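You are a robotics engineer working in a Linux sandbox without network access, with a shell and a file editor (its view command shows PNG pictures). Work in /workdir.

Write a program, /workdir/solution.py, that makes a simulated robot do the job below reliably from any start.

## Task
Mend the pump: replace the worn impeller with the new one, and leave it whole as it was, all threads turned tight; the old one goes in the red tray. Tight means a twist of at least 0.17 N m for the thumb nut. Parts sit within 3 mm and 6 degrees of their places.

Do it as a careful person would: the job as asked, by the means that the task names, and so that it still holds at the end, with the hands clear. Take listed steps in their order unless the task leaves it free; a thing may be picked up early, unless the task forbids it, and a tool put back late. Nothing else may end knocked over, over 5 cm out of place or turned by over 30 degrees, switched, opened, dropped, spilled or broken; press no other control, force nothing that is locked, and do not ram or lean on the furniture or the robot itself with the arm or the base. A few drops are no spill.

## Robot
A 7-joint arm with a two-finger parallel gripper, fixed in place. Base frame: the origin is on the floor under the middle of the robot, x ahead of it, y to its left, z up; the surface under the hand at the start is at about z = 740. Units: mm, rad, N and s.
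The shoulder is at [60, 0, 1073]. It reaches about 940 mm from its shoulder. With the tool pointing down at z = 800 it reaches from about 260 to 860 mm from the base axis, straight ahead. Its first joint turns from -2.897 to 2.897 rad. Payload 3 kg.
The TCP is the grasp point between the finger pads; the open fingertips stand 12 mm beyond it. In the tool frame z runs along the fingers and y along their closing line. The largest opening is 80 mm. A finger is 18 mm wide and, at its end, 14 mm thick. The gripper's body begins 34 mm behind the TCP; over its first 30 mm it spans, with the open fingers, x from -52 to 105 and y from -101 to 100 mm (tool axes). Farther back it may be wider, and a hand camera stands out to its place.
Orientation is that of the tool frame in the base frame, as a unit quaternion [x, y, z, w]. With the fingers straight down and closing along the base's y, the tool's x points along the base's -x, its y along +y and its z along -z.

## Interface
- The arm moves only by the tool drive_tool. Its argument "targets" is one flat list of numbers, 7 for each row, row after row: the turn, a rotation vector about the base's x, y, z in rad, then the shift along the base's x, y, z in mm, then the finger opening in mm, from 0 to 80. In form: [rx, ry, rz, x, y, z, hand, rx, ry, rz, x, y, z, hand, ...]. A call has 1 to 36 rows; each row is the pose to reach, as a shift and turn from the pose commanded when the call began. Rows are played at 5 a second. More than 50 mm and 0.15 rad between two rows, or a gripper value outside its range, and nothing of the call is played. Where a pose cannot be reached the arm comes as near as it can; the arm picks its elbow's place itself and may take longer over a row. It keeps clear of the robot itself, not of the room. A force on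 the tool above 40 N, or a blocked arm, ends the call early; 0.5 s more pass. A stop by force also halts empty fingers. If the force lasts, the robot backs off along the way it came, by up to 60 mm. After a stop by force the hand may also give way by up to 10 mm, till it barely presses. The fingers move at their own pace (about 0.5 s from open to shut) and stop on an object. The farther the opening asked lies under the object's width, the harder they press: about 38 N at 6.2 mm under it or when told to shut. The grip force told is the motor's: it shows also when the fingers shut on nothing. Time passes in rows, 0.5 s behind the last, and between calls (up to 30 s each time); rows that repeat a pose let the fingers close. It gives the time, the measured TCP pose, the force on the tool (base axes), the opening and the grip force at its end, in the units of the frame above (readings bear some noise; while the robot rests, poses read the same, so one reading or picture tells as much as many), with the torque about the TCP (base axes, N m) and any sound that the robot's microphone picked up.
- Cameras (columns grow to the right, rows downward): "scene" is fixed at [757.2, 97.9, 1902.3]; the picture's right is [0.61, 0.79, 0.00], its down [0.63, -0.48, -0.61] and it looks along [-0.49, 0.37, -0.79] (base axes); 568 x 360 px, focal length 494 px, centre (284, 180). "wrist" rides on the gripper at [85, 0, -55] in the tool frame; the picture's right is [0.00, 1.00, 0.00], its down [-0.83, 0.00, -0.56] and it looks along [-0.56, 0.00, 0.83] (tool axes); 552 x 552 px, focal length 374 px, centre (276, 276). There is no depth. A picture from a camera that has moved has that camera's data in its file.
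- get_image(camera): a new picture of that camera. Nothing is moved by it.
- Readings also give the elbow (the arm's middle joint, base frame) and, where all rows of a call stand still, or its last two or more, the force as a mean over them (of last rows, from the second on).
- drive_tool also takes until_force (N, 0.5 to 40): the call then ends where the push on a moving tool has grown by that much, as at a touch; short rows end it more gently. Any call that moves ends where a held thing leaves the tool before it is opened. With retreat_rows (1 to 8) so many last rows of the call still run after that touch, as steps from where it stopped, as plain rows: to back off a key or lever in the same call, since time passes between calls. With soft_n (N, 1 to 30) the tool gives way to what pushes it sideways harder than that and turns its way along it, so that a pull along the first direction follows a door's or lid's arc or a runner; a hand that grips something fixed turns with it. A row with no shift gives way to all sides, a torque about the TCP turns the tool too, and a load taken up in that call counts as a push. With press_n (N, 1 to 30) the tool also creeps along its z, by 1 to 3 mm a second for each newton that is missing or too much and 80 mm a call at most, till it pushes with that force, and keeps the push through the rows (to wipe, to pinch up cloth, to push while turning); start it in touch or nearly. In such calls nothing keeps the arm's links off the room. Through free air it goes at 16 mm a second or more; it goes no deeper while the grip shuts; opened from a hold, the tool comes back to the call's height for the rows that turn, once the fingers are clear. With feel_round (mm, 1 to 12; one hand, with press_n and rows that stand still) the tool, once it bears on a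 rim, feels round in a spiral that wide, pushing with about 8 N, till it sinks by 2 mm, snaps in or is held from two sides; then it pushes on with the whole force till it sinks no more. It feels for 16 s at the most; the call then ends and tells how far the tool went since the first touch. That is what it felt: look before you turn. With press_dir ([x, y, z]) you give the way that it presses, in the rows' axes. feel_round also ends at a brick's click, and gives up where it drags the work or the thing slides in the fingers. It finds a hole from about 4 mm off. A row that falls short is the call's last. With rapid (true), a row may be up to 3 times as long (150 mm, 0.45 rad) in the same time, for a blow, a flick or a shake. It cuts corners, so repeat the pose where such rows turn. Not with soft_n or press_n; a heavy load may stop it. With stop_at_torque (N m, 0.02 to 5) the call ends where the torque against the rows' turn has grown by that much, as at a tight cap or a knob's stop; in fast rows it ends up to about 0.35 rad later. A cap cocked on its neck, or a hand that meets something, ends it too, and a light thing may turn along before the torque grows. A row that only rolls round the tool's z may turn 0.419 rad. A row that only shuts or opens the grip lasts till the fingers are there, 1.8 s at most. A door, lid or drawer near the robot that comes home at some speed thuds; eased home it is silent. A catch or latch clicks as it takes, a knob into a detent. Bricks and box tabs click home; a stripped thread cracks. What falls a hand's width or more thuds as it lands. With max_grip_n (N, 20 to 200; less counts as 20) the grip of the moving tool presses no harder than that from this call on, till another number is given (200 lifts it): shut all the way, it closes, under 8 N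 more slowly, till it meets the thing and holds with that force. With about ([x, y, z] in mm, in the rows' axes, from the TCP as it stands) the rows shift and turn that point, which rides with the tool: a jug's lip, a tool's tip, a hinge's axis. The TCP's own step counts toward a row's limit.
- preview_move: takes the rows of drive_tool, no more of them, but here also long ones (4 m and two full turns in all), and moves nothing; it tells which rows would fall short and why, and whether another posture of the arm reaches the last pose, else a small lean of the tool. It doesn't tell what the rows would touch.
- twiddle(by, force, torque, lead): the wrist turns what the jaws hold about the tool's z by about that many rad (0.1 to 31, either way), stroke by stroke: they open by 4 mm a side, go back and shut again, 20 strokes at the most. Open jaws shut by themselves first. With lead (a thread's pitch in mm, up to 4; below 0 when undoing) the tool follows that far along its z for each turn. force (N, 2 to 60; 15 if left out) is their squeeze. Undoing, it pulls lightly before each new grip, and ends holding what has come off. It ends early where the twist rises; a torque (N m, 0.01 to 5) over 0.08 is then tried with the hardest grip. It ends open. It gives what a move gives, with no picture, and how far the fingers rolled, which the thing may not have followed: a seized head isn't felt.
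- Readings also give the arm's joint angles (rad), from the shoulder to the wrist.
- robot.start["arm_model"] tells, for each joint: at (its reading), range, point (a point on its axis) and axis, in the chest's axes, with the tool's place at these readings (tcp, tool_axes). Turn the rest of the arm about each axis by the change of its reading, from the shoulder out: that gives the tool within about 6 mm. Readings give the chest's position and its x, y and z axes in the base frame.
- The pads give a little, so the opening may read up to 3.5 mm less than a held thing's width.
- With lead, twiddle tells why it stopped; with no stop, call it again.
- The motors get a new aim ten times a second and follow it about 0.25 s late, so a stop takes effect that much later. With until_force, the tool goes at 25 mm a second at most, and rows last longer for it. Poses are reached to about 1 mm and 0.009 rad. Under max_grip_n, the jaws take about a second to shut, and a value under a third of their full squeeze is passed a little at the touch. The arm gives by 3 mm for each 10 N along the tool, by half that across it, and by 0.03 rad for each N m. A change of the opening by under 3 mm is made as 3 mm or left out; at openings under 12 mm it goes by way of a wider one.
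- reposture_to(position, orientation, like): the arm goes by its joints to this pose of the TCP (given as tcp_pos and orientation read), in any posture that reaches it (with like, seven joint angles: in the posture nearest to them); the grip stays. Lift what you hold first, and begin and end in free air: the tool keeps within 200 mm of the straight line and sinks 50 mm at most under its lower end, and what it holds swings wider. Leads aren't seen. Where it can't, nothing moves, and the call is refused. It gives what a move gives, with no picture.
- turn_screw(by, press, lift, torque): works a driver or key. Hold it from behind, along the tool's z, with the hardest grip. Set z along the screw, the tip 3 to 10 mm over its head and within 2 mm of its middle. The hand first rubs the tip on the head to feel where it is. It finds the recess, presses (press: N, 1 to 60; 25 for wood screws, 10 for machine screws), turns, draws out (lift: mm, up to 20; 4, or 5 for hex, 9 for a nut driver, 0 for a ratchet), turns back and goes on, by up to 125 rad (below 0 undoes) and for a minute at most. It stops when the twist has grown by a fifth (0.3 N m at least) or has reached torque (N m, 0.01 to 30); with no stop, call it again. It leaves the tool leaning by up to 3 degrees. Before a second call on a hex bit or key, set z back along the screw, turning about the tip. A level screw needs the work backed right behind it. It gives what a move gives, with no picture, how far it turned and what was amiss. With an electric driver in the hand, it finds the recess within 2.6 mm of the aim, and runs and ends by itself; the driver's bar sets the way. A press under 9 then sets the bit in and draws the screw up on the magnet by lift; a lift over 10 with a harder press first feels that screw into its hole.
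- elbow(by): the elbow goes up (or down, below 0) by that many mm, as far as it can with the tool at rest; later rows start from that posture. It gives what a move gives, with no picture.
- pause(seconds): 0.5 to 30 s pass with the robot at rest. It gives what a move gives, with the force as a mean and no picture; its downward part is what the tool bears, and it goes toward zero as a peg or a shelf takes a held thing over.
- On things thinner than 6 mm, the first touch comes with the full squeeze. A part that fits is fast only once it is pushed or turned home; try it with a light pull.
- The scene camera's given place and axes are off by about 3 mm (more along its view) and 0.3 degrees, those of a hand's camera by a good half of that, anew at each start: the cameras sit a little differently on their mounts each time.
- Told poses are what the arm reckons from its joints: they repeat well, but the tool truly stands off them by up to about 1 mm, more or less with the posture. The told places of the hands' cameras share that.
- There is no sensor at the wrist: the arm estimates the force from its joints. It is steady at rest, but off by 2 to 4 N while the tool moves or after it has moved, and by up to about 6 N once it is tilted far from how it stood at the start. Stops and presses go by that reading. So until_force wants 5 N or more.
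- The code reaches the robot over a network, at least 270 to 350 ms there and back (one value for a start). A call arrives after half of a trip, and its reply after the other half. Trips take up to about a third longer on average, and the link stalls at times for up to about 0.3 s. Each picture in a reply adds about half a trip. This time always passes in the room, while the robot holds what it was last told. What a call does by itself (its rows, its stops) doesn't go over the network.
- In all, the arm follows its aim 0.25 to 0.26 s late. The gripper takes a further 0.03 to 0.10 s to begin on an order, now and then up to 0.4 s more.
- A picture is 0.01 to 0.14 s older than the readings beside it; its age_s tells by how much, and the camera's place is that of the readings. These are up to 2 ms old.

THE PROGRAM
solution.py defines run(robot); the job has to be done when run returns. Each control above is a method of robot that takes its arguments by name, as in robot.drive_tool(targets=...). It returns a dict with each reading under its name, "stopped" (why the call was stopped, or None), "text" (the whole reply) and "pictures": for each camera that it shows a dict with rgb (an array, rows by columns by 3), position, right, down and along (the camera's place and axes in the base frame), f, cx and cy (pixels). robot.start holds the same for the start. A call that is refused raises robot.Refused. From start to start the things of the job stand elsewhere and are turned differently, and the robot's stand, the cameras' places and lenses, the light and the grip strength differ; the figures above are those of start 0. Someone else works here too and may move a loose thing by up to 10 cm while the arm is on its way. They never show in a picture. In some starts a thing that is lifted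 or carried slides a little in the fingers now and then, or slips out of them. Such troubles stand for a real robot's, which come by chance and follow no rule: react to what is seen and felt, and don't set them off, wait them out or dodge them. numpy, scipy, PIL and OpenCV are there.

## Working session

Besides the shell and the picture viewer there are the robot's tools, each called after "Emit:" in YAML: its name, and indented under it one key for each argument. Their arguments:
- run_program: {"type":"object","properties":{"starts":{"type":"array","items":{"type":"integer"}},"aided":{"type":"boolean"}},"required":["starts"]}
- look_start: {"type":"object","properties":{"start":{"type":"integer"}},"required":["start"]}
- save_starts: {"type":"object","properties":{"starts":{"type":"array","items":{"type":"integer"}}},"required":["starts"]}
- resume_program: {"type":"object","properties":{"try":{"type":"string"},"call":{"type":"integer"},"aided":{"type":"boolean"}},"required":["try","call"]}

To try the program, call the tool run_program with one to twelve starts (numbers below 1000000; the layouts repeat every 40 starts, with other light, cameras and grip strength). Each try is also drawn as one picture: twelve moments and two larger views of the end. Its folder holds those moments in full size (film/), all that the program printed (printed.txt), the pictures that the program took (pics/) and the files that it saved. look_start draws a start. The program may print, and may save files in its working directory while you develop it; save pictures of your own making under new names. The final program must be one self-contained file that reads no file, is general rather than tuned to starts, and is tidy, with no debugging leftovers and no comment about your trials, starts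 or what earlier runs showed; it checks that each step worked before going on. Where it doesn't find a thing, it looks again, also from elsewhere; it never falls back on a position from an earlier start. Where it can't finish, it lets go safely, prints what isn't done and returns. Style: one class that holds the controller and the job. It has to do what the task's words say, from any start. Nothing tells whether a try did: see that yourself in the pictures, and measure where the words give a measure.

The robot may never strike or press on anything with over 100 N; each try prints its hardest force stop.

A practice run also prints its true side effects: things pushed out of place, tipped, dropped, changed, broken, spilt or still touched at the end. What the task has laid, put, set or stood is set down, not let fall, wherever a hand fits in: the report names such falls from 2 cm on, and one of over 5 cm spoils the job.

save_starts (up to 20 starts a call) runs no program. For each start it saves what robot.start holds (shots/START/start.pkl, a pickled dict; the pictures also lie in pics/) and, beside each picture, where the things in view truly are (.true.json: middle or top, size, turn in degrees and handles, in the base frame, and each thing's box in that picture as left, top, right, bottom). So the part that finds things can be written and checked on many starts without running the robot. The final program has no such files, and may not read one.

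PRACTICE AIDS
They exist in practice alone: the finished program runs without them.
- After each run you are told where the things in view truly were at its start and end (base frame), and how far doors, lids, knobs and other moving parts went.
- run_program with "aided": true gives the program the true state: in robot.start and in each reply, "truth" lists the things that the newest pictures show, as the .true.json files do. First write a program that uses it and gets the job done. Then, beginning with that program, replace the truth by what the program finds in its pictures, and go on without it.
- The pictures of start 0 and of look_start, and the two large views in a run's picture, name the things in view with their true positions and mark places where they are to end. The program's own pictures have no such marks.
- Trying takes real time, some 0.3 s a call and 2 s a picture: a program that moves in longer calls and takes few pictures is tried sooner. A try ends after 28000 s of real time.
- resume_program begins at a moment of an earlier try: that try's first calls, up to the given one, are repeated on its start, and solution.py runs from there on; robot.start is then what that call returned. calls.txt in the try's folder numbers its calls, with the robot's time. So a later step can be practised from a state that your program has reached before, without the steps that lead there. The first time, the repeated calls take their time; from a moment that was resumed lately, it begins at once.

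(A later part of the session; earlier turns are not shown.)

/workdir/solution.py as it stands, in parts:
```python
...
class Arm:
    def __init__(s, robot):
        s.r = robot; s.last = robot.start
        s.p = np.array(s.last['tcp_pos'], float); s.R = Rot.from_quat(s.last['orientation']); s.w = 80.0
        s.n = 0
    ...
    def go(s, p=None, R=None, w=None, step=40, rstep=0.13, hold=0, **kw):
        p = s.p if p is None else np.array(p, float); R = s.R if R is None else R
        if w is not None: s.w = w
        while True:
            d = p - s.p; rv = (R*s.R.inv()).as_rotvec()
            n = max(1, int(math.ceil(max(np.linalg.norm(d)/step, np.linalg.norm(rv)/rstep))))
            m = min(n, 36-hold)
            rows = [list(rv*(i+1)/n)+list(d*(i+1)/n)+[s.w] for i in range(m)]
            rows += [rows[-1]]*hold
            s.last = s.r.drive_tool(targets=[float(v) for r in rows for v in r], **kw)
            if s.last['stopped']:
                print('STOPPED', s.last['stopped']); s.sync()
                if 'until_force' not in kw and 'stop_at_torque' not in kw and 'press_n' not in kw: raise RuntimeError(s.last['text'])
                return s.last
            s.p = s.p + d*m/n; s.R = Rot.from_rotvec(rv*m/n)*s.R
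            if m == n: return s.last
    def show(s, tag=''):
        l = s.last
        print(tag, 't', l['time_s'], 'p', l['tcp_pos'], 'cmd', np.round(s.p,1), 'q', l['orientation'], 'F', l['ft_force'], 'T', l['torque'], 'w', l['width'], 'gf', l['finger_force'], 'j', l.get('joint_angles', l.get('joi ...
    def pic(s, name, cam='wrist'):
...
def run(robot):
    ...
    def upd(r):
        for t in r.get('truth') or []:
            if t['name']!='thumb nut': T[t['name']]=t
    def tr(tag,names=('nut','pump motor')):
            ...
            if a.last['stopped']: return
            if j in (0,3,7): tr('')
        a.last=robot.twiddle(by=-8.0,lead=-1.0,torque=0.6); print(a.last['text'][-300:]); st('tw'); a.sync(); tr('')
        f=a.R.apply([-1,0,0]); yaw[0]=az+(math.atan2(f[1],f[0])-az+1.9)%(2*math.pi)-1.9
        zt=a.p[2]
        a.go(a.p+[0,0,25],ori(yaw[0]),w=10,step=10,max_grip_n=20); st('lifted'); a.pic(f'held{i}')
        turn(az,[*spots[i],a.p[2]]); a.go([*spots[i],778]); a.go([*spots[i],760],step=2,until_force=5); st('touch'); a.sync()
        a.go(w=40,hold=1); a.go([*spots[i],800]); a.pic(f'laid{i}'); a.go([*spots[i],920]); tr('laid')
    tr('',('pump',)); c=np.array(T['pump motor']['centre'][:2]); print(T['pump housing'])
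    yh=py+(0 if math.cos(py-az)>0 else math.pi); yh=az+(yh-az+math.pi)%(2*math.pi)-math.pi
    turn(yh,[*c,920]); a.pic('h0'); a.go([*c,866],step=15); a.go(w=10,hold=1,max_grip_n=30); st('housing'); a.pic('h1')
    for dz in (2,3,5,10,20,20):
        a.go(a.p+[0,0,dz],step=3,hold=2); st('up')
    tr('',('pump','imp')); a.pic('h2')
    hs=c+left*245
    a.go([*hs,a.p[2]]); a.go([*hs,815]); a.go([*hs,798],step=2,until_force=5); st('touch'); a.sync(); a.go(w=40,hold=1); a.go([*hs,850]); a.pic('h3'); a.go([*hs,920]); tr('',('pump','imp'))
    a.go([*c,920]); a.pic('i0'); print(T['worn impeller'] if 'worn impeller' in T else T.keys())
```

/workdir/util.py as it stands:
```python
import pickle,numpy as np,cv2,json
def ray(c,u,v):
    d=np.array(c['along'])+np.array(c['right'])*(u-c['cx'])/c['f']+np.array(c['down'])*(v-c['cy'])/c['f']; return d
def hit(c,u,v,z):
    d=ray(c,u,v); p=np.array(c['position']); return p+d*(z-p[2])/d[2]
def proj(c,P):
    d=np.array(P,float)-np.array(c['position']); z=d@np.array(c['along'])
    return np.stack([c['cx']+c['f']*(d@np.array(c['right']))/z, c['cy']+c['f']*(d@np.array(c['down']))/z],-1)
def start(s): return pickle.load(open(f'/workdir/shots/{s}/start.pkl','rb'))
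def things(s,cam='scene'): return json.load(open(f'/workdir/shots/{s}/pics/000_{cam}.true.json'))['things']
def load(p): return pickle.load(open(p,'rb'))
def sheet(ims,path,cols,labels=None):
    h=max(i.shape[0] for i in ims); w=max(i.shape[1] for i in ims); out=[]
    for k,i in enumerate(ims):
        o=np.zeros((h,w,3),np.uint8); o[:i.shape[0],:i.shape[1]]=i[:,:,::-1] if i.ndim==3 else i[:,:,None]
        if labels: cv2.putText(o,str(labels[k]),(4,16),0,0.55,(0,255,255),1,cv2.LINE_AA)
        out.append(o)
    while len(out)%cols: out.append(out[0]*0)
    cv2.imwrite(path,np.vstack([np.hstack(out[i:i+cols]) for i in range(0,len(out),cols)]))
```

View /workdir/tmp/a.png

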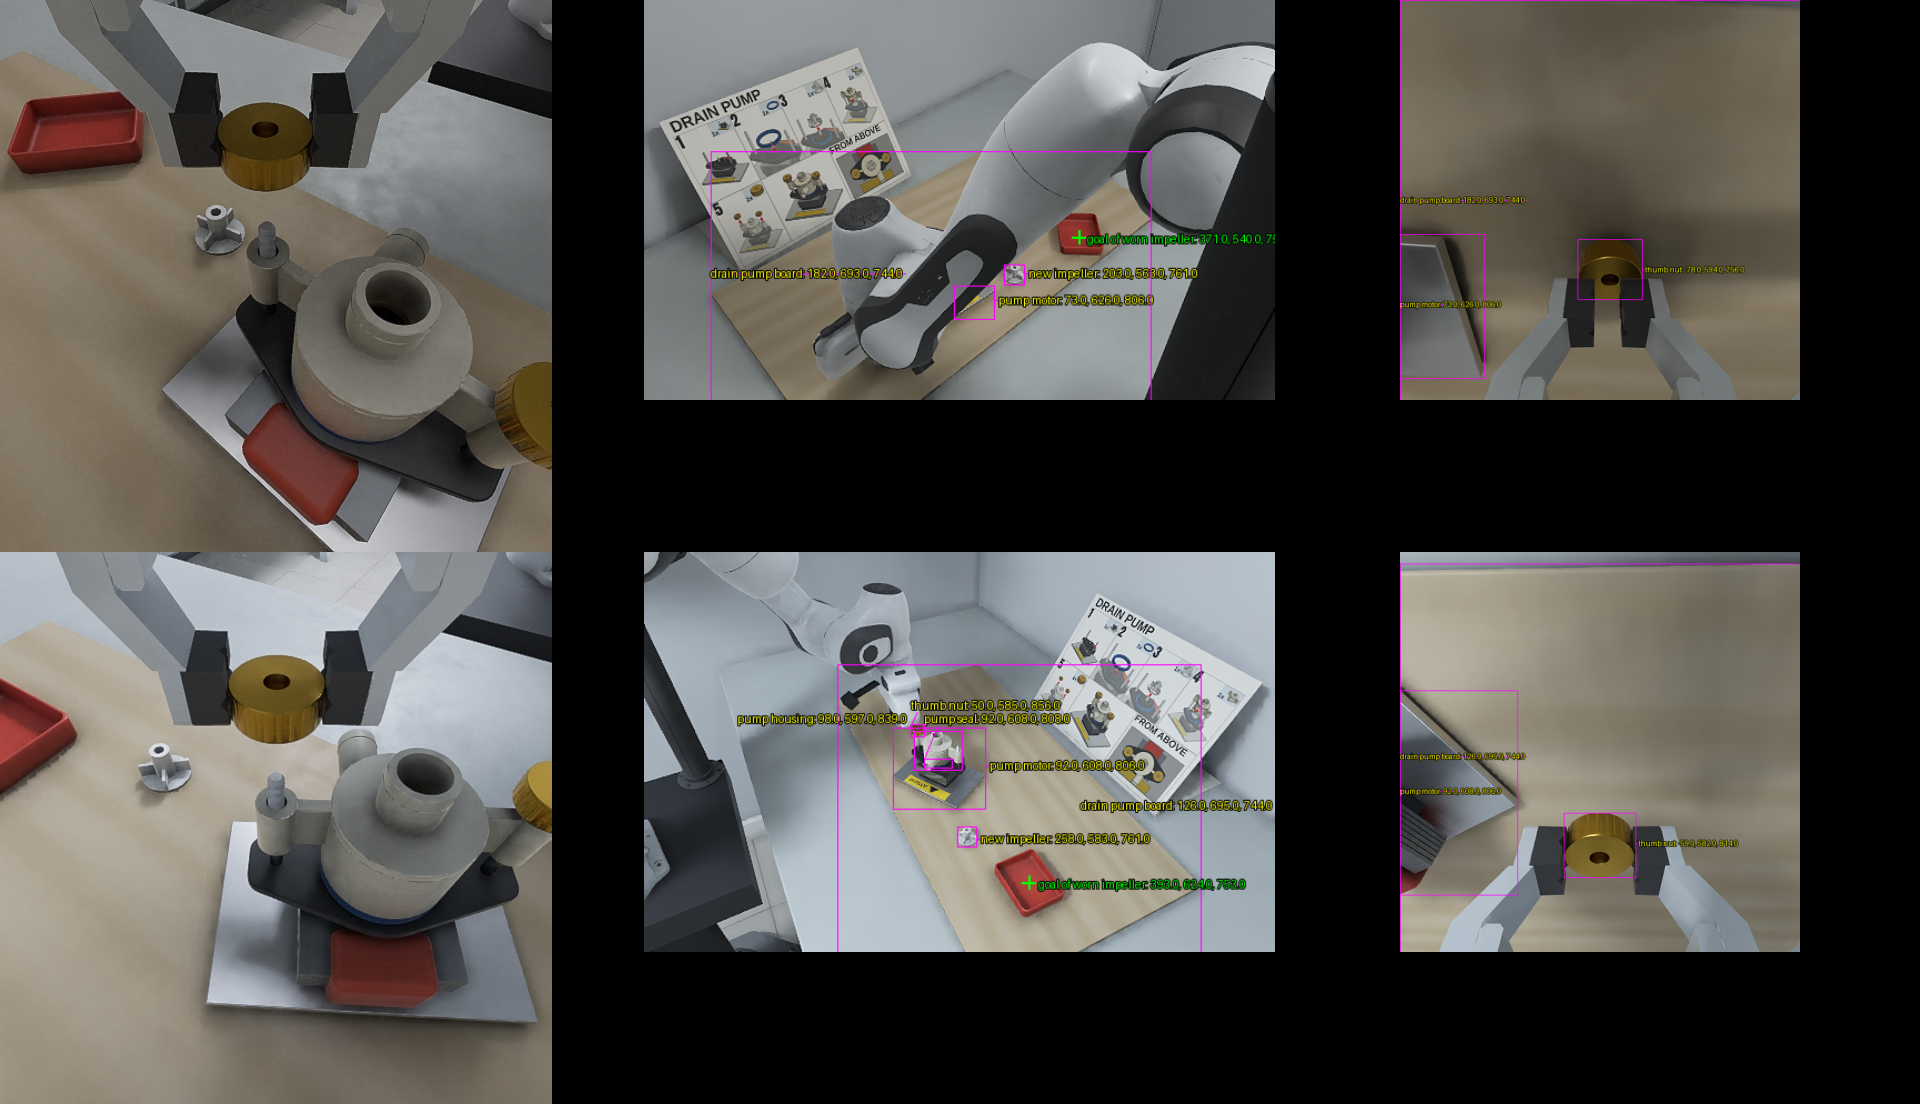

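```bash
cd /workdir; python - <<'EOF'
from util import *
import math
for s in range(40):
    T={t['name']:t for c in ('wrist','scene') for t in things(s,c)}
    m=T['pump motor']; c=np.array(m['centre'][:2]); az=math.atan2(c[1],c[0]-60); e=np.array([[math.cos(az),math.sin(az)],[-math.sin(az),math.cos(az)]])
    rel=lambda n:np.round(e@(np.array(T[n].get('centre',T[n].get('top'))[:2])-c)).astype(int) if n in T else None
    b=T.get('drain pump board'); o=''
    if b:
        y=math.radians(b['yaw']); R=np.array([[math.cos(y),math.sin(y)],[-math.sin(y),math.cos(y)]]); o=(np.round(R@(c-b['centre'][:2])),b['yaw'],b['size'][:2])
    print(s,'r',round(np.hypot(c[0]-60,c[1])),'az',round(math.degrees(az)),'pyaw-',round((m['yaw']+90-math.degrees(az)+180)%360-180),'imp',rel('new impeller'),'tray',rel('red tray'),o)
EOF
```

```text
0 r 683 az 89 pyaw- 27 imp [ -32 -198] tray [ -31 -361] 
1 r 615 az 91 pyaw- -21 imp [ -12 -267] tray [   3 -365] 
2 r 695 az 48 pyaw- -10 imp [-143  -48] tray [ -62 -191] 
3 r 791 az 92 pyaw- 11 imp [-131    8] tray [ -75 -284] 
4 r 740 az 90 pyaw- 5 imp [-128 -110] tray [ -73 -213] 
5 r 562 az 10 pyaw- -30 imp [ -71 -151] tray [-108 -256] (array([-80., -87.]), -92.0, [800.0, 410.0])
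6 r 644 az -46 pyaw- -31 imp [-101 -281] tray [   7 -351] 
7 r 749 az 51 pyaw- -26 imp [-127  -31] tray [ -64 -320] 
8 r 626 az 89 pyaw- -5 imp [ -60 -131] tray [ -80 -300] (array([-104.,  -74.]), -4.0, [800.0, 410.0])
9 r 644 az -44 pyaw- -2 imp [ -62 -116] tray [ -35 -396] 
10 r 714 az 78 pyaw- 7 imp [ 83 -99] tray [ 100 -209] 
11 r 672 az 84 pyaw- -2 imp [ -73 -149] tray [  14 -235] 
12 r 761 az 80 pyaw- -10 imp [-117 -183] tray [  -3 -300] 
13 r 767 az 0 pyaw- -45 imp [ -11 -168] tray [-106 -253] 
14 r 767 az 52 pyaw- 45 imp [-176  -32] tray [-131 -207] 
15 r 794 az 87 pyaw- 6 imp [-103 -286] tray [-183  -99] 
16 r 617 az 92 pyaw- 20 imp [  -7 -209] tray [ -34 -298] (array([-58., -76.]), 2.0, [800.0, 410.0])
17 r 647 az 59 pyaw- -39 imp [ -31 -193] tray [ -59 -366] 
18 r 782 az -4 pyaw- 40 imp [-157   74] tray [-114 -199] 
19 r 668 az 5 pyaw- 0 imp [ -98 -158] tray [ -43 -394] 
20 r 614 az 92 pyaw- -11 imp [ -61 -143] tray [ -13 -266] (array([-18., -75.]), -1.0, [800.0, 410.0])
21 r 631 az 89 pyaw- 35 imp [ -32 -342] tray [ -27 -181] 
22 r 701 az 82 pyaw- 35 imp [  35 -165] tray [  97 -288] 
23 r 744 az 91 pyaw- -18 imp [-156 -161] tray [ -78 -337] 
24 r 609 az 87 pyaw- 31 imp [ -16 -168] tray [  31 -301] (array([-32., -88.]), -2.0, [800.0, 410.0])
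25 r 622 az 13 pyaw- 9 imp [ -95 -236] tray [-100 -393] 
26 r 716 az 86 pyaw- -41 imp [-129 -261] tray [ -40 -323] 
27 r 675 az 50 pyaw- -8 imp [ -76 -128] tray [ -41 -246] 
28 r 577 az 1 pyaw- -19 imp [ -73 -186] tray [ -14 -298] 
29 r 604 az 73 pyaw- 15 imp [ 108 -119] tray [ 132 -226] (array([  14., -116.]), 1.0, [800.0, 410.0])
30 r 621 az 87 pyaw- 34 imp [ -70 -250] tray [   5 -359] 
31 r 692 az 51 pyaw- 23 imp [-124 -243] tray [ -38 -355] (array([-102.,  -40.]), -45.0, [800.0, 410.0])
32 r 681 az 77 pyaw- -34 imp [  50 -156] tray [  60 -242] 
33 r 650 az -50 pyaw- 44 imp [ -71 -328] tray [ -71 -208] 
34 r 730 az 93 pyaw- 31 imp [-139 -122] tray [-135 -231] (array([ 6., 44.]), -2.0, [800.0, 410.0])
35 r 621 az 89 pyaw- 13 imp [ -58 -195] tray [ -13 -315] 
36 r 745 az 53 pyaw- -20 imp [ -98 -128] tray [ -64 -299] 
37 r 686 az 2 pyaw- -1 imp [-181  -91] tray [-124 -189] 
38 r 683 az 90 pyaw- 41 imp [-131 -173] tray [ -81 -296] (array([-102.,   -7.]), 0.0, [800.0, 410.0])
39 r 754 az 79 pyaw- 43 imp [-146 -102] tray [-148 -211] (array([14., 46.]), 2.0, [800.0, 410.0])
```

```bash
cd /workdir; cat > e7.py <<'EOF'
import math, pickle
import numpy as np
from scipy.spatial.transform import Rotation as Rot
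DOWN = Rot.from_quat([0, 1, 0, 0])
VIA=[[1.52,-0.12,1.56,2.62,0.86,1.25,1.5],[2.04,-1.0,1.05,2.8,0.6,1.45,1.0],[2.21,-1.46,0.3,2.79,0.2,1.88,0.45],[2.0,-1.3,0,2.71,-0.04,1.87,0.21],[1.3,-0.09,0,2.15,0,1.08,0]]
class Dropped(Exception): pass
def unit(a): return np.array([math.cos(a),math.sin(a)])
def wrap(a): return (a+math.pi)%(2*math.pi)-math.pi
def azim(p): return math.atan2(p[1],p[0]-60)
class X:
    def __init__(s,robot):
        s.r=robot; s.last=robot.start; s.w=80.; s.sync(); s.T={}; s.n=0; s.f=open('log.txt','w'); s.upd(robot.start)
    def log(s,*a): print(*a,file=s.f,flush=True)
    def st(s,tag):
        l=s.last; s.log(tag,l['time_s'],l['tcp_pos'],'F',l['ft_force'],'T',l['torque'],'w',l['width'],l['finger_force'],'q',np.round(l['joint angles'],1),l['stopped'])
    def upd(s,r):
        nuts=[]
        for t in r.get('truth') or []:
            if t['name']=='thumb nut': nuts.append(t)
            else: s.T[t['name']]=t
        s.nuts=nuts
    def pic(s,name,show=()):
        r=s.r.get_image(camera='wrist'); d=dict(r['pictures']['wrist']); d['truth']=r.get('truth'); d['tcp']=s.last['tcp_pos']; d['quat']=s.last['orientation']; d['width']=s.last['width']
        s.n+=1; pickle.dump(d,open(f'my_{s.n:03d}_{name}.pkl','wb')); s.upd(r)
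        if show: s.log('   TRUTH',name,[(t['name'],t.get('centre'),t['yaw'],t['tilt']) for t in r['truth'] if any(n in t['name'] for n in show)])
    def sync(s):
        s.p=np.array(s.last['tcp_pos'],float); s.R=Rot.from_quat(s.last['orientation']); f=s.R.apply([0,1,0]); y=math.atan2(f[1],f[0])-math.pi/2
        g=azim(s.p)-s.last['joint angles'][6]; s.yaw=g+wrap(y-g); s.lean=np.zeros(3)
    def ori(s,yaw,lean): return Rot.from_rotvec(lean)*Rot.from_euler('z',yaw)*DOWN
    def go(s,p=None,yaw=None,lean=None,w=None,step=45,hold=0,**kw):
        p=s.p if p is None else np.array(p,float); yaw=s.yaw if yaw is None else yaw; lean=np.zeros(3) if lean is None else np.array(lean,float)
        if w is not None: s.w=w
        p0,y0,l0=s.p.copy(),s.yaw,s.lean.copy()
        n=max(1,math.ceil(max(np.linalg.norm(p-p0)/step,(abs(yaw-y0)+np.linalg.norm(lean-l0))/0.13)))
        P=[(p0+(p-p0)*t,y0+(yaw-y0)*t,l0+(lean-l0)*t) for t in np.arange(1,n+1)/n]
        P+=[P[-1]]*hold
        for i in range(0,len(P),22):
            Q=P[i:i+22]
            rows=[[*(s.ori(y,l)*s.R.inv()).as_rotvec(),*(q-s.p),s.w] for q,y,l in Q]
            s.last=s.r.drive_tool(targets=[float(v) for r in rows for v in r],**kw)
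            if s.last['stopped']:
                s.sync(); s.lean=Q[-1][2]; s.st('STOP')
                if 'left the tool' in s.last['stopped']: raise Dropped()
                if not {'until_force','stop_at_torque','press_n'}&set(kw): raise RuntimeError(s.last['stopped'])
                return True
            s.p,s.yaw,s.lean=Q[-1]; s.R=s.ori(s.yaw,s.lean)
        if 'press_n' in kw: s.sync()
        elif np.linalg.norm(s.p-s.last['tcp_pos'])>4: s.st('SHORT'); s.log(s.p,s.last['text'][-300:])
        return False
    def view(s,target,yaw,dist,pitch=0.):
        lean=pitch*np.array([-math.sin(yaw),math.cos(yaw),0]); R=s.ori(yaw,lean)
        s.go(np.array(target)-dist*R.apply([-0.56,0,0.83])-R.apply([85,0,-55]),yaw,lean)
    def stroke(s,d,dz,wopen=33,**kw):
        n=math.ceil(abs(d)/0.41)
        rows=[[0,0,0,0,0,0,15]]+[[0,0,d*(i+1)/n,0,0,0,15] for i in range(n)]+[[0,0,d,0,0,0,15],[0,0,d,0,0,0,wopen],[0,0,d,0,0,dz,wopen]]+[[0,0,d*(n-1-i)/n,0,0,dz,wopen] for i in range(n)]
        s.last=s.r.drive_tool(targets=[float(v) for r in rows for v in r],**kw); s.p=s.p+[0,0,dz]; s.w=wopen; s.st('stroke')
        if s.last['stopped']: s.sync()
    def xy(s,name): return np.array(s.T[name].get('centre',s.T[name].get('top'))[:2])
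    def pump(s):
        s.c=s.xy('pump motor'); s.py=math.radians(s.T['pump motor']['yaw']); s.az=azim(s.c); s.front=s.az+wrap(s.py+math.pi/2-s.az)
    def near(s,p): return min(s.nuts,key=lambda t:np.linalg.norm(np.array(t['centre'][:2])-p))
    def up(s,z=925): s.go([*s.p[:2],max(z,s.p[2])],lean=s.lean)
    def setdown(s,xy,yaw,z,name,wopen,lean=None):
        try:
            s.go([*xy,s.p[2]],yaw,lean); s.go([*xy,z+9],lean=lean); s.pic(name+'_low',(name,)); s.go([*xy,z-6],lean=lean,step=2,until_force=5); s.st('touch '+name)
        except Dropped:
            print('DROPPED',name,s.last['time_s'],s.last['tcp_pos']); s.r.pause(seconds=1); s.pic('dropped',(name,))
        s.go(w=wopen,hold=1,lean=lean); s.go(s.p+[0,0,40],lean=lean); s.pic(name+'_laid',(name,)); s.up()
    def begin(s):
        from_=np.array(s.last['joint angles']); s.pump(); az=s.az
        s.last=s.r.reposture_to(position=[60+520*math.cos(az),520*math.sin(az),1080],orientation=[float(v) for v in s.ori(az,np.zeros(3)).as_quat()],like=[az,-.09,0,2.15,0,1.08,0]); s.sync(); s.pic('ready')
        s.left=unit(az+math.pi/2); s.spots=[s.c+s.left*150+k*35*unit(az) for k in (-1,1)]; s.hs=s.c+s.left*250
    def looks(s,tag):
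        for dy in (-1.0,0,1.0): s.view([*s.c,840],s.az+dy,190); s.pic(tag)
        s.view([*s.c,840],s.az,200,0.5); s.pic(tag); s.pump()
    def nut_off(s,i):
        p=s.c+(1,-1)[i]*48*unit(s.py)
        s.go([*p,905],s.az-1.5,w=34); s.go([*p,866],step=15); s.st('at nut')
        for j in range(10): s.stroke(4.4,0.2,max_grip_n=25 if j else 45)
        s.go(w=10,hold=1,max_grip_n=30); s.st('held'); s.pic('nut_free',('nut',))
        s.go(s.p+[0,0,15],step=3,until_force=5); s.st('pulled'); s.go(s.p+[0,0,12]); s.pic('nut_held',('nut','motor'))
        s.setdown(s.spots[i],s.az-math.pi/2,762,'nut',40)
    def housing_off(s):
        s.go([*s.c,905],s.front,w=40); s.pic('h_over'); s.go([*s.c,866],step=15); s.go(w=10,hold=1,max_grip_n=40); s.st('housing'); s.pic('h_grip')
        for dz in (2,3,5,10,20,25):
            s.go(s.p+[0,0,dz],step=4,hold=2); s.st('up')
        s.pic('h_held',('pump','imp')); s.setdown(s.hs,s.az,804,'housing',40)
    def worn_off(s):
        y=s.front+(0.8 if s.front<s.az else -0.8)
        s.go([*s.c,890],y,w=30); s.pic('w_over',('imp','pump')); s.go([*s.c,844],step=15); s.go(w=5,hold=1,max_grip_n=60); s.st('worn'); s.pic('w_grip')
        for dz in (2,2,2,3,5,10,20,25):
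            s.go(s.p+[0,0,dz],step=4,hold=2); s.st('up')
        s.pic('w_held',('pump','imp')); t=s.xy('red tray'); a=azim(t); r=np.hypot(t[0]-60,t[1]); t=t-unit(a)*min(18,max(0,r-780))
        s.setdown(t,a,780,'worn',30)
    def new_on(s):
        p=s.xy('new impeller'); y=azim(p); d=s.c-p
        if np.linalg.norm(d)<200: y=y+np.clip(wrap(math.atan2(d[1],d[0])-y),-1.7,2.5)
        for _ in range(4):
            s.go([*p,925],y,w=30); s.go([*p,830]); s.pic('n_over',('new',)); q=s.xy('new impeller')
            if np.linalg.norm(q-p)<3: break
            print('MOVED impeller',p,q); p=q; s.up()
        s.go([*p,776.5],step=15); s.go(w=5,hold=1,max_grip_n=60); s.st('new'); s.pic('n_grip'); s.up(905)
        y=s.front+(0.8 if s.front<s.az else -0.8)
        s.go([*s.c,905],y); s.pic('n_held',('new','motor')); s.pump(); s.go([*s.c,880]); s.pic('n_low',('new',))
        for z in (870,865,860,855,850,847,845,843,841,839):
            st=s.go([*s.c,z],step=2,hold=2,until_force=25); s.st('down')
            if st: break
        s.pic('n_home',('new',)); s.go(w=30,hold=1); s.up(890); s.pic('n_on',('new','pump')); s.up()
    def housing_on(s):
        s.go([*s.hs,900],s.az,w=40); s.pic('h2_over',('housing',)); t=s.T['pump housing']; hy=math.radians(t['yaw']); p=s.xy('pump housing')+12*unit(hy+math.pi/2); y=s.az+wrap(hy+math.pi/2-s.az)
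        s.go([*p,850],y); s.go([*p,804],step=15); s.go(w=10,hold=1,max_grip_n=40); s.st('housing'); s.up(930); s.go([*s.c,930],s.front); s.pic('h2_held',('pump',)); s.pump()
        s.go([*s.c,915]); s.pic('h2_low')
        for z in (905,895,885,875,870,866,863):
            st=s.go([*s.c,z],step=3,hold=2,until_force=12); s.st('down')
            if st: break
        s.go(w=40,hold=1); s.up(905); s.pic('h2_on',('pump',)); s.up()
    def nut_on(s,i):
        y=s.az-math.pi/2; s.go([*s.spots[i],900],y,w=40); s.pic('n2_over',('nut',)); p=np.array(s.near(s.spots[i])['centre'][:2]); s.go([*p,800]); s.go([*p,762.5],step=15); s.go(w=10,hold=1,max_grip_n=30); s.st('nut'); s.up(900)
        q=s.c+(1,-1)[i]*48*unit(s.py); s.go([*q,900],s.az+2.8); s.pic('n2_held',('nut','motor')); s.pump(); q=s.c+(1,-1)[i]*48*unit(s.py); s.go([*q,882]); s.pic('n2_low')
        s.go([*q,862],step=2,until_force=5); s.st('on stud'); s.pic('n2_on',('nut',))
        if i==0:
            for k in range(3):
                s.last=s.r.twiddle(by=31,lead=1.0,torque=0.25); s.sync(); s.st('tw'); s.log(s.last['text'][-200:]); s.pic('n2_tw',('nut','motor'))
                if s.last['stopped']: break
        else:
            for k in range(7):
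                s.stroke(-4.4,-0.6,max_grip_n=20); s.pic('n2_st',('nut',))
            s.last=s.r.twiddle(by=20,lead=1.0,torque=0.25); s.sync(); s.st('tw'); s.log(s.last['text'][-200:]); s.pic('n2_tw',('nut','motor'))
        s.go(w=34,hold=1); s.up()
def run(robot):
    np.set_printoptions(precision=2,suppress=True,linewidth=200)
    s=X(robot); s.begin(); s.looks('whole'); s.nut_off(0); s.nut_off(1); s.looks('nonuts'); s.housing_off(); s.looks('worn'); s.worn_off(); s.looks('bare'); s.new_on(); s.looks('new'); s.housing_on(); s.nut_on(0); s.nut_on(1); s.looks('done')
EOF
cp e7.py solution.py
```

```text
(no output)
```

Emit:
run_program:
  starts: [8,24,5,27,13,31]
  aided: true

```text
start 8: the program ran to its end; ended at 731 s after 241 calls; force stops 0; side effects: none; picture: runs/020_start8/film.png
truly, at the start (base frame, mm): pump motor middle [73.0, 626.0, 806.0], turned -6.0 degrees; pump seal middle [73.0, 626.0, 808.0], turned -6.0 degrees; new impeller middle [203.0, 563.0, 761.0], turned -175.0 degrees; pump housing middle [72.0, 614.0, 839.0], turned -6.0 degrees; thumb nut middle [25.0, 631.0, 856.0], turned -6.0 degrees; thumb nut middle [121.0, 621.0, 856.0], turned -6.0 degrees; red tray top [371.0, 540.0, 753.0], turned 133.0 degrees; tray middle [371.0, 540.0, 760.0], turned -137.0 degrees; drain pump board middle [182.0, 693.0, 744.0], turned -4.0 degrees
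truly, at the end (base frame, mm): pump motor middle [75.0, 622.0, 806.0], turned -7.0 degrees; pump seal middle [75.0, 622.0, 808.0], turned -7.0 degrees; new impeller middle [75.0, 623.0, 829.0], turned 155.0 degrees; pump housing middle [73.0, 610.0, 840.0], turned -7.0 degrees; thumb nut middle [27.0, 628.0, 856.0], turned 92.0 degrees; thumb nut middle [-12.0, 536.0, 756.0], turned -2.0 degrees; worn impeller middle [372.0, 540.0, 765.0], turned -75.0 degrees; red tray top [371.0, 540.0, 753.0], turned 133.0 degrees; drain pump board middle [182.0, 693.0, 744.0], turned -4.0 degrees; tray middle [371.0, 540.0, 760.0], turned -137.0 degrees; drain pump leaflet middle [70.0, 1027.0, 873.0], turned 0.0 degrees

start 24: the program ran to its end; ended at 727 s after 241 calls; force stops 0; side effects: none; picture: runs/020_start24/film.png
truly, at the start (base frame, mm): pump motor middle [91.0, 608.0, 806.0], turned 28.0 degrees; pump seal middle [91.0, 608.0, 808.0], turned 28.0 degrees; new impeller middle [258.0, 583.0, 761.0], turned -139.0 degrees; pump housing middle [97.0, 597.0, 839.0], turned 28.0 degrees; thumb nut middle [49.0, 585.0, 856.0], turned 28.0 degrees; thumb nut middle [134.0, 630.0, 856.0], turned 28.0 degrees; red tray top [393.0, 624.0, 753.0], turned -92.0 degrees; drain pump board middle [126.0, 695.0, 744.0], turned -2.0 degrees
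truly, at the end (base frame, mm): pump motor middle [92.0, 607.0, 806.0], turned 28.0 degrees; pump seal middle [92.0, 607.0, 808.0], turned 28.0 degrees; new impeller middle [91.0, 607.0, 829.0], turned 123.0 degrees; pump housing middle [98.0, 597.0, 839.0], turned 28.0 degrees; thumb nut middle [50.0, 584.0, 856.0], turned 91.0 degrees; thumb nut middle [134.0, 629.0, 856.0], turned 148.0 degrees; worn impeller middle [394.0, 625.0, 765.0], turned 18.0 degrees; red tray top [393.0, 624.0, 753.0], turned -92.0 degrees; drain pump board middle [126.0, 695.0, 744.0], turned -2.0 degrees; tray middle [393.0, 624.0, 760.0], turned -2.0 degrees; drain pump leaflet middle [171.0, 1031.0, 873.0], turned 0.0 degrees

start 5: the program ran to its end; ended at 681 s after 241 calls; force stops 0; side effects: none; picture: runs/020_start5/film.png
truly, at the start (base frame, mm): pump motor middle [613.0, 102.0, 806.0], turned -110.0 degrees; pump seal middle [613.0, 102.0, 808.0], turned -110.0 degrees; new impeller middle [571.0, -59.0, 761.0], turned 159.0 degrees; pump housing middle [601.0, 106.0, 839.0], turned -110.0 degrees; thumb nut middle [629.0, 147.0, 856.0], turned -110.0 degrees; thumb nut middle [596.0, 57.0, 856.0], turned -110.0 degrees; red tray top [553.0, -169.0, 753.0], turned 179.0 degrees; tray middle [553.0, -169.0, 760.0], turned -91.0 degrees; drain pump board middle [697.0, 19.0, 744.0], turned -92.0 degrees
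truly, at the end (base frame, mm): pump motor middle [612.0, 103.0, 806.0], turned -113.0 degrees; new impeller middle [612.0, 103.0, 829.0], turned 100.0 degrees; pump housing middle [601.0, 108.0, 840.0], turned -113.0 degrees; thumb nut middle [631.0, 148.0, 859.0], turned 112.0 degrees; thumb nut middle [594.0, 59.0, 855.0], turned -116.0 degrees; worn impeller middle [554.0, -170.0, 765.0], turned -155.0 degrees; red tray top [553.0, -169.0, 753.0], turned 179.0 degrees; drain pump board middle [697.0, 19.0, 744.0], turned -92.0 degrees; tray middle [553.0, -169.0, 760.0], turned -91.0 degrees; drain pump leaflet middle [1027.0, 30.0, 873.0], turned -90.0 degrees

start 27: the program ran to its end; ended at 558 s after 237 calls; force stops 0; side effects: dp nut1 on the floor; picture: runs/020_start27/film.png
truly, at the start (base frame, mm): pump motor middle [497.0, 515.0, 806.0], turned -48.0 degrees; pump seal middle [497.0, 515.0, 808.0], turned -48.0 degrees; new impeller middle [545.0, 374.0, 761.0], turned 177.0 degrees; pump housing middle [488.0, 507.0, 839.0], turned -48.0 degrees; thumb nut middle [465.0, 551.0, 856.0], turned -48.0 degrees; thumb nut middle [529.0, 479.0, 856.0], turned -48.0 degrees; red tray top [658.0, 325.0, 753.0], turned 105.0 degrees
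truly, at the end (base frame, mm): pump motor middle [492.0, 511.0, 806.0], turned -53.0 degrees; pump seal middle [492.0, 511.0, 808.0], turned -53.0 degrees; new impeller middle [492.0, 511.0, 829.0], turned 152.0 degrees; pump housing middle [482.0, 504.0, 840.0], turned -52.0 degrees; thumb nut middle [463.0, 549.0, 855.0], turned 0.0 degrees; worn impeller middle [659.0, 324.0, 765.0], turned -105.0 degrees; red tray top [658.0, 325.0, 753.0], turned 105.0 degrees; drain pump board middle [594.0, 495.0, 744.0], turned -45.0 degrees; tray middle [658.0, 325.0, 760.0], turned -165.0 degrees; drain pump leaflet middle [811.0, 712.0, 873.0], turned -45.0 degrees

start 13: the program crashed; ended at 21 s after 12 calls; force stops 1, the hardest at 43 N; side effects: dp nut1 is still touched; picture: runs/020_start13/film.png
truly, at the start (base frame, mm): pump motor middle [827.0, 1.0, 806.0], turned -135.0 degrees; new impeller middle [816.0, -167.0, 761.0], turned 110.0 degrees; pump housing middle [819.0, 10.0, 839.0], turned -135.0 degrees; thumb nut middle [861.0, 35.0, 856.0], turned -135.0 degrees; thumb nut middle [793.0, -33.0, 856.0], turned -135.0 degrees; red tray top [721.0, -252.0, 753.0], turned 85.0 degrees
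truly, at the end (base frame, mm): pump motor middle [827.0, 1.0, 806.0], turned -135.0 degrees; pump seal middle [827.0, 1.0, 808.0], turned -135.0 degrees; new impeller middle [816.0, -167.0, 761.0], turned 110.0 degrees; pump housing middle [819.0, 10.0, 839.0], turned -135.0 degrees; thumb nut middle [861.0, 35.0, 856.0], turned -135.0 degrees; thumb nut middle [793.0, -33.0, 856.0], turned -135.0 degrees; red tray top [721.0, -252.0, 753.0], turned 85.0 degrees; drain pump board middle [868.0, -87.0, 744.0], turned -90.0 degrees; tray middle [721.0, -252.0, 760.0], turned 175.0 degrees; drain pump leaflet middle [1177.0, -70.0, 873.0], turned -90.0 degrees
Traceback (most recent call last):
  File "solution.py", line 132, in run
    s=X(robot); s.begin(); s.looks('whole'); s.nut_off(0); s.nut_off(1); s.looks('nonuts'); s.housing_off(); s.looks('worn'); s.worn_off(); s.looks('bare'); s.new_on(); s.looks('new'); s.housing_on(); s.nut_on(0); s.nut_on(1); s.looks('done')
                                             ~~~~~~~~~^^^
  File "solution.py", line 78, in nut_off
    s.go([*p,905],s.az-1.5,w=34); s.go([*p,866],step=15); s.st('at nut')
                                  ~~~~^^^^^^^^^^^^^^^^^^
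  File "solution.py", line 44, in go
    if not {'until_force','stop_at_torque','press_n'}&set(kw): raise RuntimeError(s.last['stopped'])
                                                               ^^^^^^^^^^^^^^^^^^^^^^^^^^^^^^^^^^^^^
RuntimeError: stopped in row 3: the force on the tool passed its limit at 43 N (the readings are from after the stop); the commanded pose is now the measured one

start 31: the program crashed; ended at 221 s after 82 calls; force stops 1, the hardest at 76 N; side effects: dp housing is still touched; picture: runs/020_start31/film.png
truly, at the start (base frame, mm): pump motor middle [494.0, 539.0, 806.0], turned -16.0 degrees; pump seal middle [494.0, 539.0, 808.0], turned -16.0 degrees; new impeller middle [605.0, 290.0, 761.0], turned 160.0 degrees; pump housing middle [490.0, 527.0, 839.0], turned -16.0 degrees; thumb nut middle [447.0, 552.0, 856.0], turned -16.0 degrees; thumb nut middle [540.0, 526.0, 856.0], turned -16.0 degrees; red tray top [747.0, 287.0, 753.0], turned -99.0 degrees; drain pump board middle [594.0, 495.0, 744.0], turned -45.0 degrees
truly, at the end (base frame, mm): pump motor middle [302.0, 697.0, 804.0], turned -50.0 degrees; pump seal middle [302.0, 697.0, 806.0], turned -50.0 degrees; pump housing middle [293.0, 690.0, 838.0], turned -50.0 degrees; thumb nut middle [270.0, 735.0, 856.0], turned -138.0 degrees; thumb nut middle [332.0, 661.0, 856.0], turned 105.0 degrees; drain pump board middle [594.0, 495.0, 744.0], turned -45.0 degrees
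Traceback (most recent call last):
  File "solution.py", line 132, in run
    s=X(robot); s.begin(); s.looks('whole'); s.nut_off(0); s.nut_off(1); s.looks('nonuts'); s.housing_off(); s.looks('worn'); s.worn_off(); s.looks('bare'); s.new_on(); s.looks('new'); s.housing_on(); s.nut_on(0); s.nut_on(1); s.looks('done')
                                                                                            ~~~~~~~~~~~~~^^
  File "solution.py", line 87, in housing_off
    s.pic('h_held',('pump','imp')); s.setdown(s.hs,s.az,804,'housing',40)
                                    ~~~~~~~~~^^^^^^^^^^^^^^^^^^^^^^^^^^^^
  File "solution.py", line 65, in setdown
    s.go([*xy,s.p[2]],yaw,lean); s.go([*xy,z+9],lean=lean); s.pic(name+'_low',(name,)); s.go([*xy,z-6],lean=lean,step=2,until_force=5); s.st('touch '+name)
                                 ~~~~^^^^^^^^^^^^^^^^^^^^^
  File "solution.py", line 44, in go
    if not {'until_force','stop_at_torque','press_n'}&set(kw): raise RuntimeError(s.last['stopped'])
                                                               ^^^^^^^^^^^^^^^^^^^^^^^^^^^^^^^^^^^^^
RuntimeError: stopped in row 3: the force on the tool passed its limit at 76 N (the readings are from after the stop); the commanded pose is now the measured one
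```

```bash
cd /workdir; grep -v '^stroke' runs/020_start24/log.txt | sed 's/ q \[.*\]//' | cut -c1-230 | head -90
```

```text
at nut 22.9 [133.4, 630.7, 866.0] F [1.3, 1.0, 1.0] T [-0.24, 0.12, 0.2] w 34.2 0.0 None
held 91.7 [133.1, 630.9, 868.1] F [1.5, -0.5, -0.3] T [-0.16, 0.22, 0.13] w 24.2 26.6 None
   TRUTH nut_free [('thumb nut', [49.0, 586.0, 856.0], 28.0, 0), ('thumb nut', [133.0, 631.0, 862.0], 22.0, 0)]
pulled 94.2 [133.0, 631.3, 883.0] F [1.4, 0.0, -1.1] T [-0.19, 0.18, 0.0] w 24.2 26.4 None
   TRUTH nut_held [('pump motor', [91.0, 608.0, 806.0], 28.0, 0), ('thumb nut', [49.0, 586.0, 856.0], 28.0, 0), ('thumb nut', [133.0, 631.0, 889.0], 22.0, 0)]
   TRUTH nut_low [('thumb nut', [49.0, 586.0, 856.0], 28.0, 0), ('thumb nut', [-61.0, 581.0, 764.0], 18.0, 0)]
STOP 102.5 [-60.9, 581.0, 762.3] F [0.8, -0.2, 1.5] T [-0.19, -0.03, 0.12] w 24.2 26.2 stopped in row 7: the force on the tool changed by as much as was asked; the commanded pose now lies on the row's line, as far along as the too
touch nut 102.5 [-60.9, 581.0, 762.3] F [0.8, -0.2, 1.5] T [-0.19, -0.03, 0.12] w 24.2 26.2 stopped in row 7: the force on the tool changed by as much as was asked; the commanded pose now lies on the row's line, as far along as th
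   TRUTH nut_laid [('thumb nut', [49.0, 586.0, 856.0], 28.0, 0), ('thumb nut', [-60.0, 581.0, 756.0], 18.0, 0)]
at nut 110.2 [48.3, 585.6, 865.9] F [3.2, 0.7, 1.0] T [-0.23, 0.21, 0.25] w 34.1 0.1 None
held 178.6 [48.3, 585.8, 868.0] F [1.1, 1.0, 0.1] T [-0.36, 0.11, 0.23] w 24.2 26.5 None
   TRUTH nut_free [('thumb nut', [49.0, 586.0, 862.0], 26.0, 0), ('thumb nut', [-60.0, 581.0, 756.0], 18.0, 0)]
pulled 181.0 [48.4, 585.5, 882.4] F [1.4, 1.3, 0.0] T [-0.4, 0.15, 0.23] w 24.2 26.2 None
   TRUTH nut_held [('pump motor', [91.0, 608.0, 806.0], 28.0, 0), ('thumb nut', [49.0, 585.0, 888.0], 26.0, 0), ('thumb nut', [-60.0, 581.0, 756.0], 18.0, 0)]
   TRUTH nut_low [('thumb nut', [-57.0, 651.0, 765.0], 22.0, 0), ('thumb nut', [-60.0, 581.0, 756.0], 18.0, 0)]
STOP 188.7 [-57.1, 651.1, 762.1] F [1.1, 0.1, 1.0] T [-0.24, 0.11, 0.15] w 24.2 26.8 stopped in row 7: the force on the tool changed by as much as was asked; the commanded pose now lies on the row's line, as far along as the tool 
touch nut 188.7 [-57.1, 651.1, 762.1] F [1.1, 0.1, 1.0] T [-0.24, 0.11, 0.15] w 24.2 26.8 stopped in row 7: the force on the tool changed by as much as was asked; the commanded pose now lies on the row's line, as far along as the 
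   TRUTH nut_laid [('thumb nut', [-57.0, 651.0, 756.0], 22.0, 0), ('thumb nut', [-60.0, 581.0, 756.0], 18.0, 0)]
housing 211.8 [91.2, 607.3, 866.3] F [0.7, 1.5, 2.3] T [-0.28, 0.05, 0.17] w 23.4 44.1 None
up 213.8 [91.1, 607.4, 868.2] F [0.9, 1.6, 0.9] T [-0.29, 0.0, 0.05] w 23.4 43.4 None
up 215.3 [91.2, 607.4, 871.2] F [0.3, 1.2, 0.3] T [-0.32, 0.02, 0.1] w 23.4 43.9 None
up 217.0 [91.2, 607.2, 875.7] F [-0.2, 1.6, 0.4] T [-0.41, -0.06, 0.04] w 23.4 44.2 None
up 218.9 [90.9, 607.1, 886.2] F [0.9, 0.6, 1.1] T [-0.27, 0.1, 0.12] w 23.4 43.8 None
up 221.2 [91.4, 607.7, 906.0] F [1.0, 1.2, 0.3] T [-0.29, 0.19, 0.12] w 23.4 44.0 None
up 223.9 [91.1, 607.4, 931.0] F [1.2, -0.2, -0.2] T [-0.18, 0.15, 0.02] w 23.4 43.8 None
   TRUTH h_held [('pump motor', [91.0, 608.0, 806.0], 28.0, 0), ('pump seal', [91.0, 608.0, 808.0], 28.0, 0), ('new impeller', [258.0, 583.0, 761.0], -139.0, 0), ('pump housing', [97.0, 597.0, 904.0], 29.0, 0), ('worn impeller', [
   TRUTH housing_low [('pump housing', [-159.0, 609.0, 786.0], -2.0, 0)]
STOP 231.0 [-158.6, 620.8, 804.2] F [1.3, 0.8, -0.2] T [-0.23, 0.09, 0.12] w 23.4 44.3 stopped in row 8: the force on the tool changed by as much as was asked; the commanded pose now lies on the row's line, as far along as the too
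touch housing 231.0 [-158.6, 620.8, 804.2] F [1.3, 0.8, -0.2] T [-0.23, 0.09, 0.12] w 23.4 44.3 stopped in row 8: the force on the tool changed by as much as was asked; the commanded pose now lies on the row's line, as far along a
   TRUTH housing_laid [('pump housing', [-159.0, 609.0, 777.0], -2.0, 0)]
   TRUTH w_over [('pump motor', [91.0, 608.0, 806.0], 28.0, 0), ('pump seal', [91.0, 608.0, 808.0], 28.0, 0), ('new impeller', [258.0, 583.0, 761.0], -139.0, 0), ('pump housing', [-159.0, 609.0, 777.0], -2.0, 0), ('worn impeller',
worn 254.7 [91.0, 607.2, 843.7] F [1.4, 1.2, 0.8] T [-0.24, 0.06, 0.17] w 13.1 37.4 None
up 256.8 [90.7, 607.1, 845.5] F [1.3, 1.0, 0.4] T [-0.22, 0.02, 0.11] w 13.1 36.9 None
up 258.2 [91.0, 607.0, 848.2] F [1.2, 1.4, 0.9] T [-0.25, 0.02, 0.12] w 13.1 37.3 None
up 259.7 [91.0, 607.3, 850.1] F [2.1, 1.8, 1.0] T [-0.22, 0.15, 0.07] w 13.1 37.9 None
up 261.1 [90.9, 607.4, 853.0] F [1.7, 1.1, 0.5] T [-0.18, 0.08, 0.01] w 13.1 37.5 None
up 262.8 [90.8, 607.2, 857.6] F [1.6, 0.4, 0.4] T [-0.16, 0.05, 0.04] w 13.1 37.7 None
up 264.6 [90.9, 607.5, 868.0] F [1.0, -0.6, 0.4] T [-0.17, 0.09, 0.08] w 13.1 37.7 None
up 266.9 [90.8, 607.3, 887.9] F [1.4, 1.3, 0.3] T [-0.38, 0.15, 0.07] w 13.1 37.6 None
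up 269.6 [90.9, 607.6, 912.9] F [1.2, 1.3, 0.3] T [-0.26, 0.08, 0.01] w 13.1 37.8 None
   TRUTH w_held [('pump motor', [91.0, 608.0, 806.0], 28.0, 0), ('pump seal', [91.0, 608.0, 808.0], 28.0, 0), ('new impeller', [258.0, 583.0, 761.0], -139.0, 0), ('pump housing', [-159.0, 609.0, 777.0], -2.0, 0), ('worn impeller',
   TRUTH worn_low [('worn impeller', [394.0, 624.0, 775.0], 18.0, 0)]
STOP 277.0 [393.3, 623.7, 779.7] F [1.4, 0.3, 0.4] T [-0.19, 0.2, 0.3] w 13.1 37.0 stopped in row 8: the force on the tool changed by as much as was asked; the commanded pose now lies on the row's line, as far along as the tool go
touch worn 277.0 [393.3, 623.7, 779.7] F [1.4, 0.3, 0.4] T [-0.19, 0.2, 0.3] w 13.1 37.0 stopped in row 8: the force on the tool changed by as much as was asked; the commanded pose now lies on the row's line, as far along as the t
   TRUTH worn_laid [('worn impeller', [394.0, 625.0, 765.0], 18.0, 0)]
   TRUTH n_over [('new impeller', [258.0, 583.0, 761.0], -139.0, 0)]
new 303.9 [258.0, 582.9, 776.0] F [1.3, 0.3, 0.5] T [-0.21, 0.1, 0.17] w 13.0 38.8 None
   TRUTH n_held [('pump motor', [91.0, 608.0, 806.0], 28.0, 0), ('new impeller', [90.0, 608.0, 890.0], 123.0, 0)]
   TRUTH n_low [('new impeller', [91.0, 608.0, 865.0], 123.0, 0)]
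down 314.5 [90.7, 607.7, 869.8] F [1.5, 1.1, 1.1] T [-0.26, 0.21, 0.08] w 13.0 39.0 None
down 316.3 [90.5, 607.7, 864.9] F [1.3, 1.4, 0.5] T [-0.37, 0.21, 0.15] w 13.0 39.3 None
down 318.2 [90.6, 607.8, 859.7] F [1.6, 1.3, 0.3] T [-0.34, 0.22, 0.12] w 13.0 39.5 None
down 320.1 [90.6, 607.8, 854.7] F [1.7, 0.3, 0.1] T [-0.26, 0.08, 0.1] w 13.0 39.2 None
down 322.0 [90.9, 607.7, 849.7] F [1.9, 0.4, -0.1] T [-0.29, 0.16, 0.14] w 13.0 38.7 None
down 323.8 [90.6, 607.9, 846.8] F [1.5, 0.9, 0.4] T [-0.31, 0.15, 0.09] w 13.0 38.9 None
down 325.3 [90.5, 607.8, 844.8] F [1.5, 0.6, 0.6] T [-0.21, 0.19, 0.18] w 13.0 39.3 None
down 326.9 [90.5, 608.1, 843.9] F [1.7, -0.1, 2.9] T [-0.23, 0.18, 0.18] w 13.0 38.4 None
down 328.4 [90.5, 608.4, 843.9] F [1.9, -1.0, 6.3] T [-0.25, 0.24, 0.18] w 13.0 39.1 None
SHORT 329.9 [90.5, 608.6, 843.9] F [1.6, -3.5, 10.8] T [-0.25, 0.27, 0.18] w 13.0 38.6 None
[ 91. 608. 839.] 27, 0.18]
width: 13.0
finger_force: 38.6
joint angles: [1.66, 0.511, -0.141, 1.995, 0.122, 0.641, 0.171]
elbow: [51.9, 226.1, 1309.0]
joints allow a turn about the tool's z of: [2.094, -4.538]
chest position: [-0.2, -0.2, 1073.0]
chest axes: [[1.0, 0.0, 0.0], [0.0, 1.0, 0.0003], [0.0, -0.0003, 1.0]]
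down 329.9 [90.5, 608.6, 843.9] F [1.6, -3.5, 10.8] T [-0.25, 0.27, 0.18] w 13.0 38.6 None
   TRUTH n_home [('new impeller', [91.0, 609.0, 829.0], 123.0, 0)]
SHORT 332.5 [90.6, 608.6, 843.8] F [1.5, 0.3, 0.4] T [-0.16, 0.17, 0.17] w 30.1 0.0 None
[ 91. 608. 839.] -0.16, 0.17, 0.17]
width: 30.1
finger_force: 0.0
joint angles: [1.658, 0.511, -0.14, 1.995, 0.122, 0.642, 0.171]
elbow: [51.9, 226.1, 1309.0]
joints allow a turn about the tool's z of: [2.094, -4.538]
chest position: [-0.2, 0.1, 1073.0]
chest axes: [[1.0, 0.0, 0.0], [0.0, 1.0, 0.0], [0.0, 0.0, 1.0]]
   TRUTH n_on [('pump motor', [91.0, 608.0, 806.0], 28.0, 0), ('pump seal', [91.0, 608.0, 808.0], 28.0, 0), ('new impeller', [91.0, 609.0, 829.0], 123.0, 0), ('pump housing', [-159.0, 609.0, 777.0], -2.0, 0), ('drain pump board', 
   TRUTH h2_over [('pump housing', [-159.0, 609.0, 777.0], -2.0, 0)]
housing 355.4 [-158.6, 620.9, 804.0] F [0.4, -0.2, 1.0] T [-0.15, 0.14, 0.24] w 23.4 43.8 None
   TRUTH h2_held [('pump motor', [91.0, 608.0, 806.0], 28.0, 0), ('pump seal', [91.0, 608.0, 808.0], 28.0, 0), ('pump housing', [96.0, 597.0, 903.0], 28.0, 0), ('drain pump board', [126.0, 695.0, 744.0], -2.0, 0), ('drain pump lea
down 363.2 [90.5, 608.3, 904.5] F [1.9, 1.0, 0.4] T [-0.27, 0.23, 0.14] w 23.4 44.1 None
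down 365.3 [90.5, 608.2, 895.0] F [1.4, 0.1, 0.4] T [-0.16, 0.17, 0.16] w 23.4 44.8 None
down 367.4 [90.9, 608.3, 884.8] F [1.6, 0.8, -0.4] T [-0.26, 0.18, 0.08] w 23.4 44.0 None
down 369.6 [90.6, 607.9, 874.6] F [2.4, 0.5, -0.5] T [-0.23, 0.25, 0.05] w 23.4 43.7 None
down 371.3 [90.7, 607.9, 869.5] F [2.0, 0.4, 0.0] T [-0.18, 0.19, 0.12] w 23.4 44.2 None
down 372.9 [90.5, 607.8, 866.0] F [1.5, 0.2, 0.9] T [-0.23, 0.07, 0.19] w 23.4 43.8 None
down 374.4 [90.5, 607.7, 865.9] F [1.6, -2.5, 6.7] T [-0.24, 0.1, 0.19] w 23.4 44.7 None
   TRUTH h2_on [('pump motor', [91.0, 608.0, 806.0], 28.0, 0), ('pump seal', [91.0, 608.0, 808.0], 28.0, 0), ('pump housing', [96.0, 597.0, 839.0], 28.0, 0), ('drain pump board', [126.0, 695.0, 744.0], -2.0, 0), ('drain pump leafl
```

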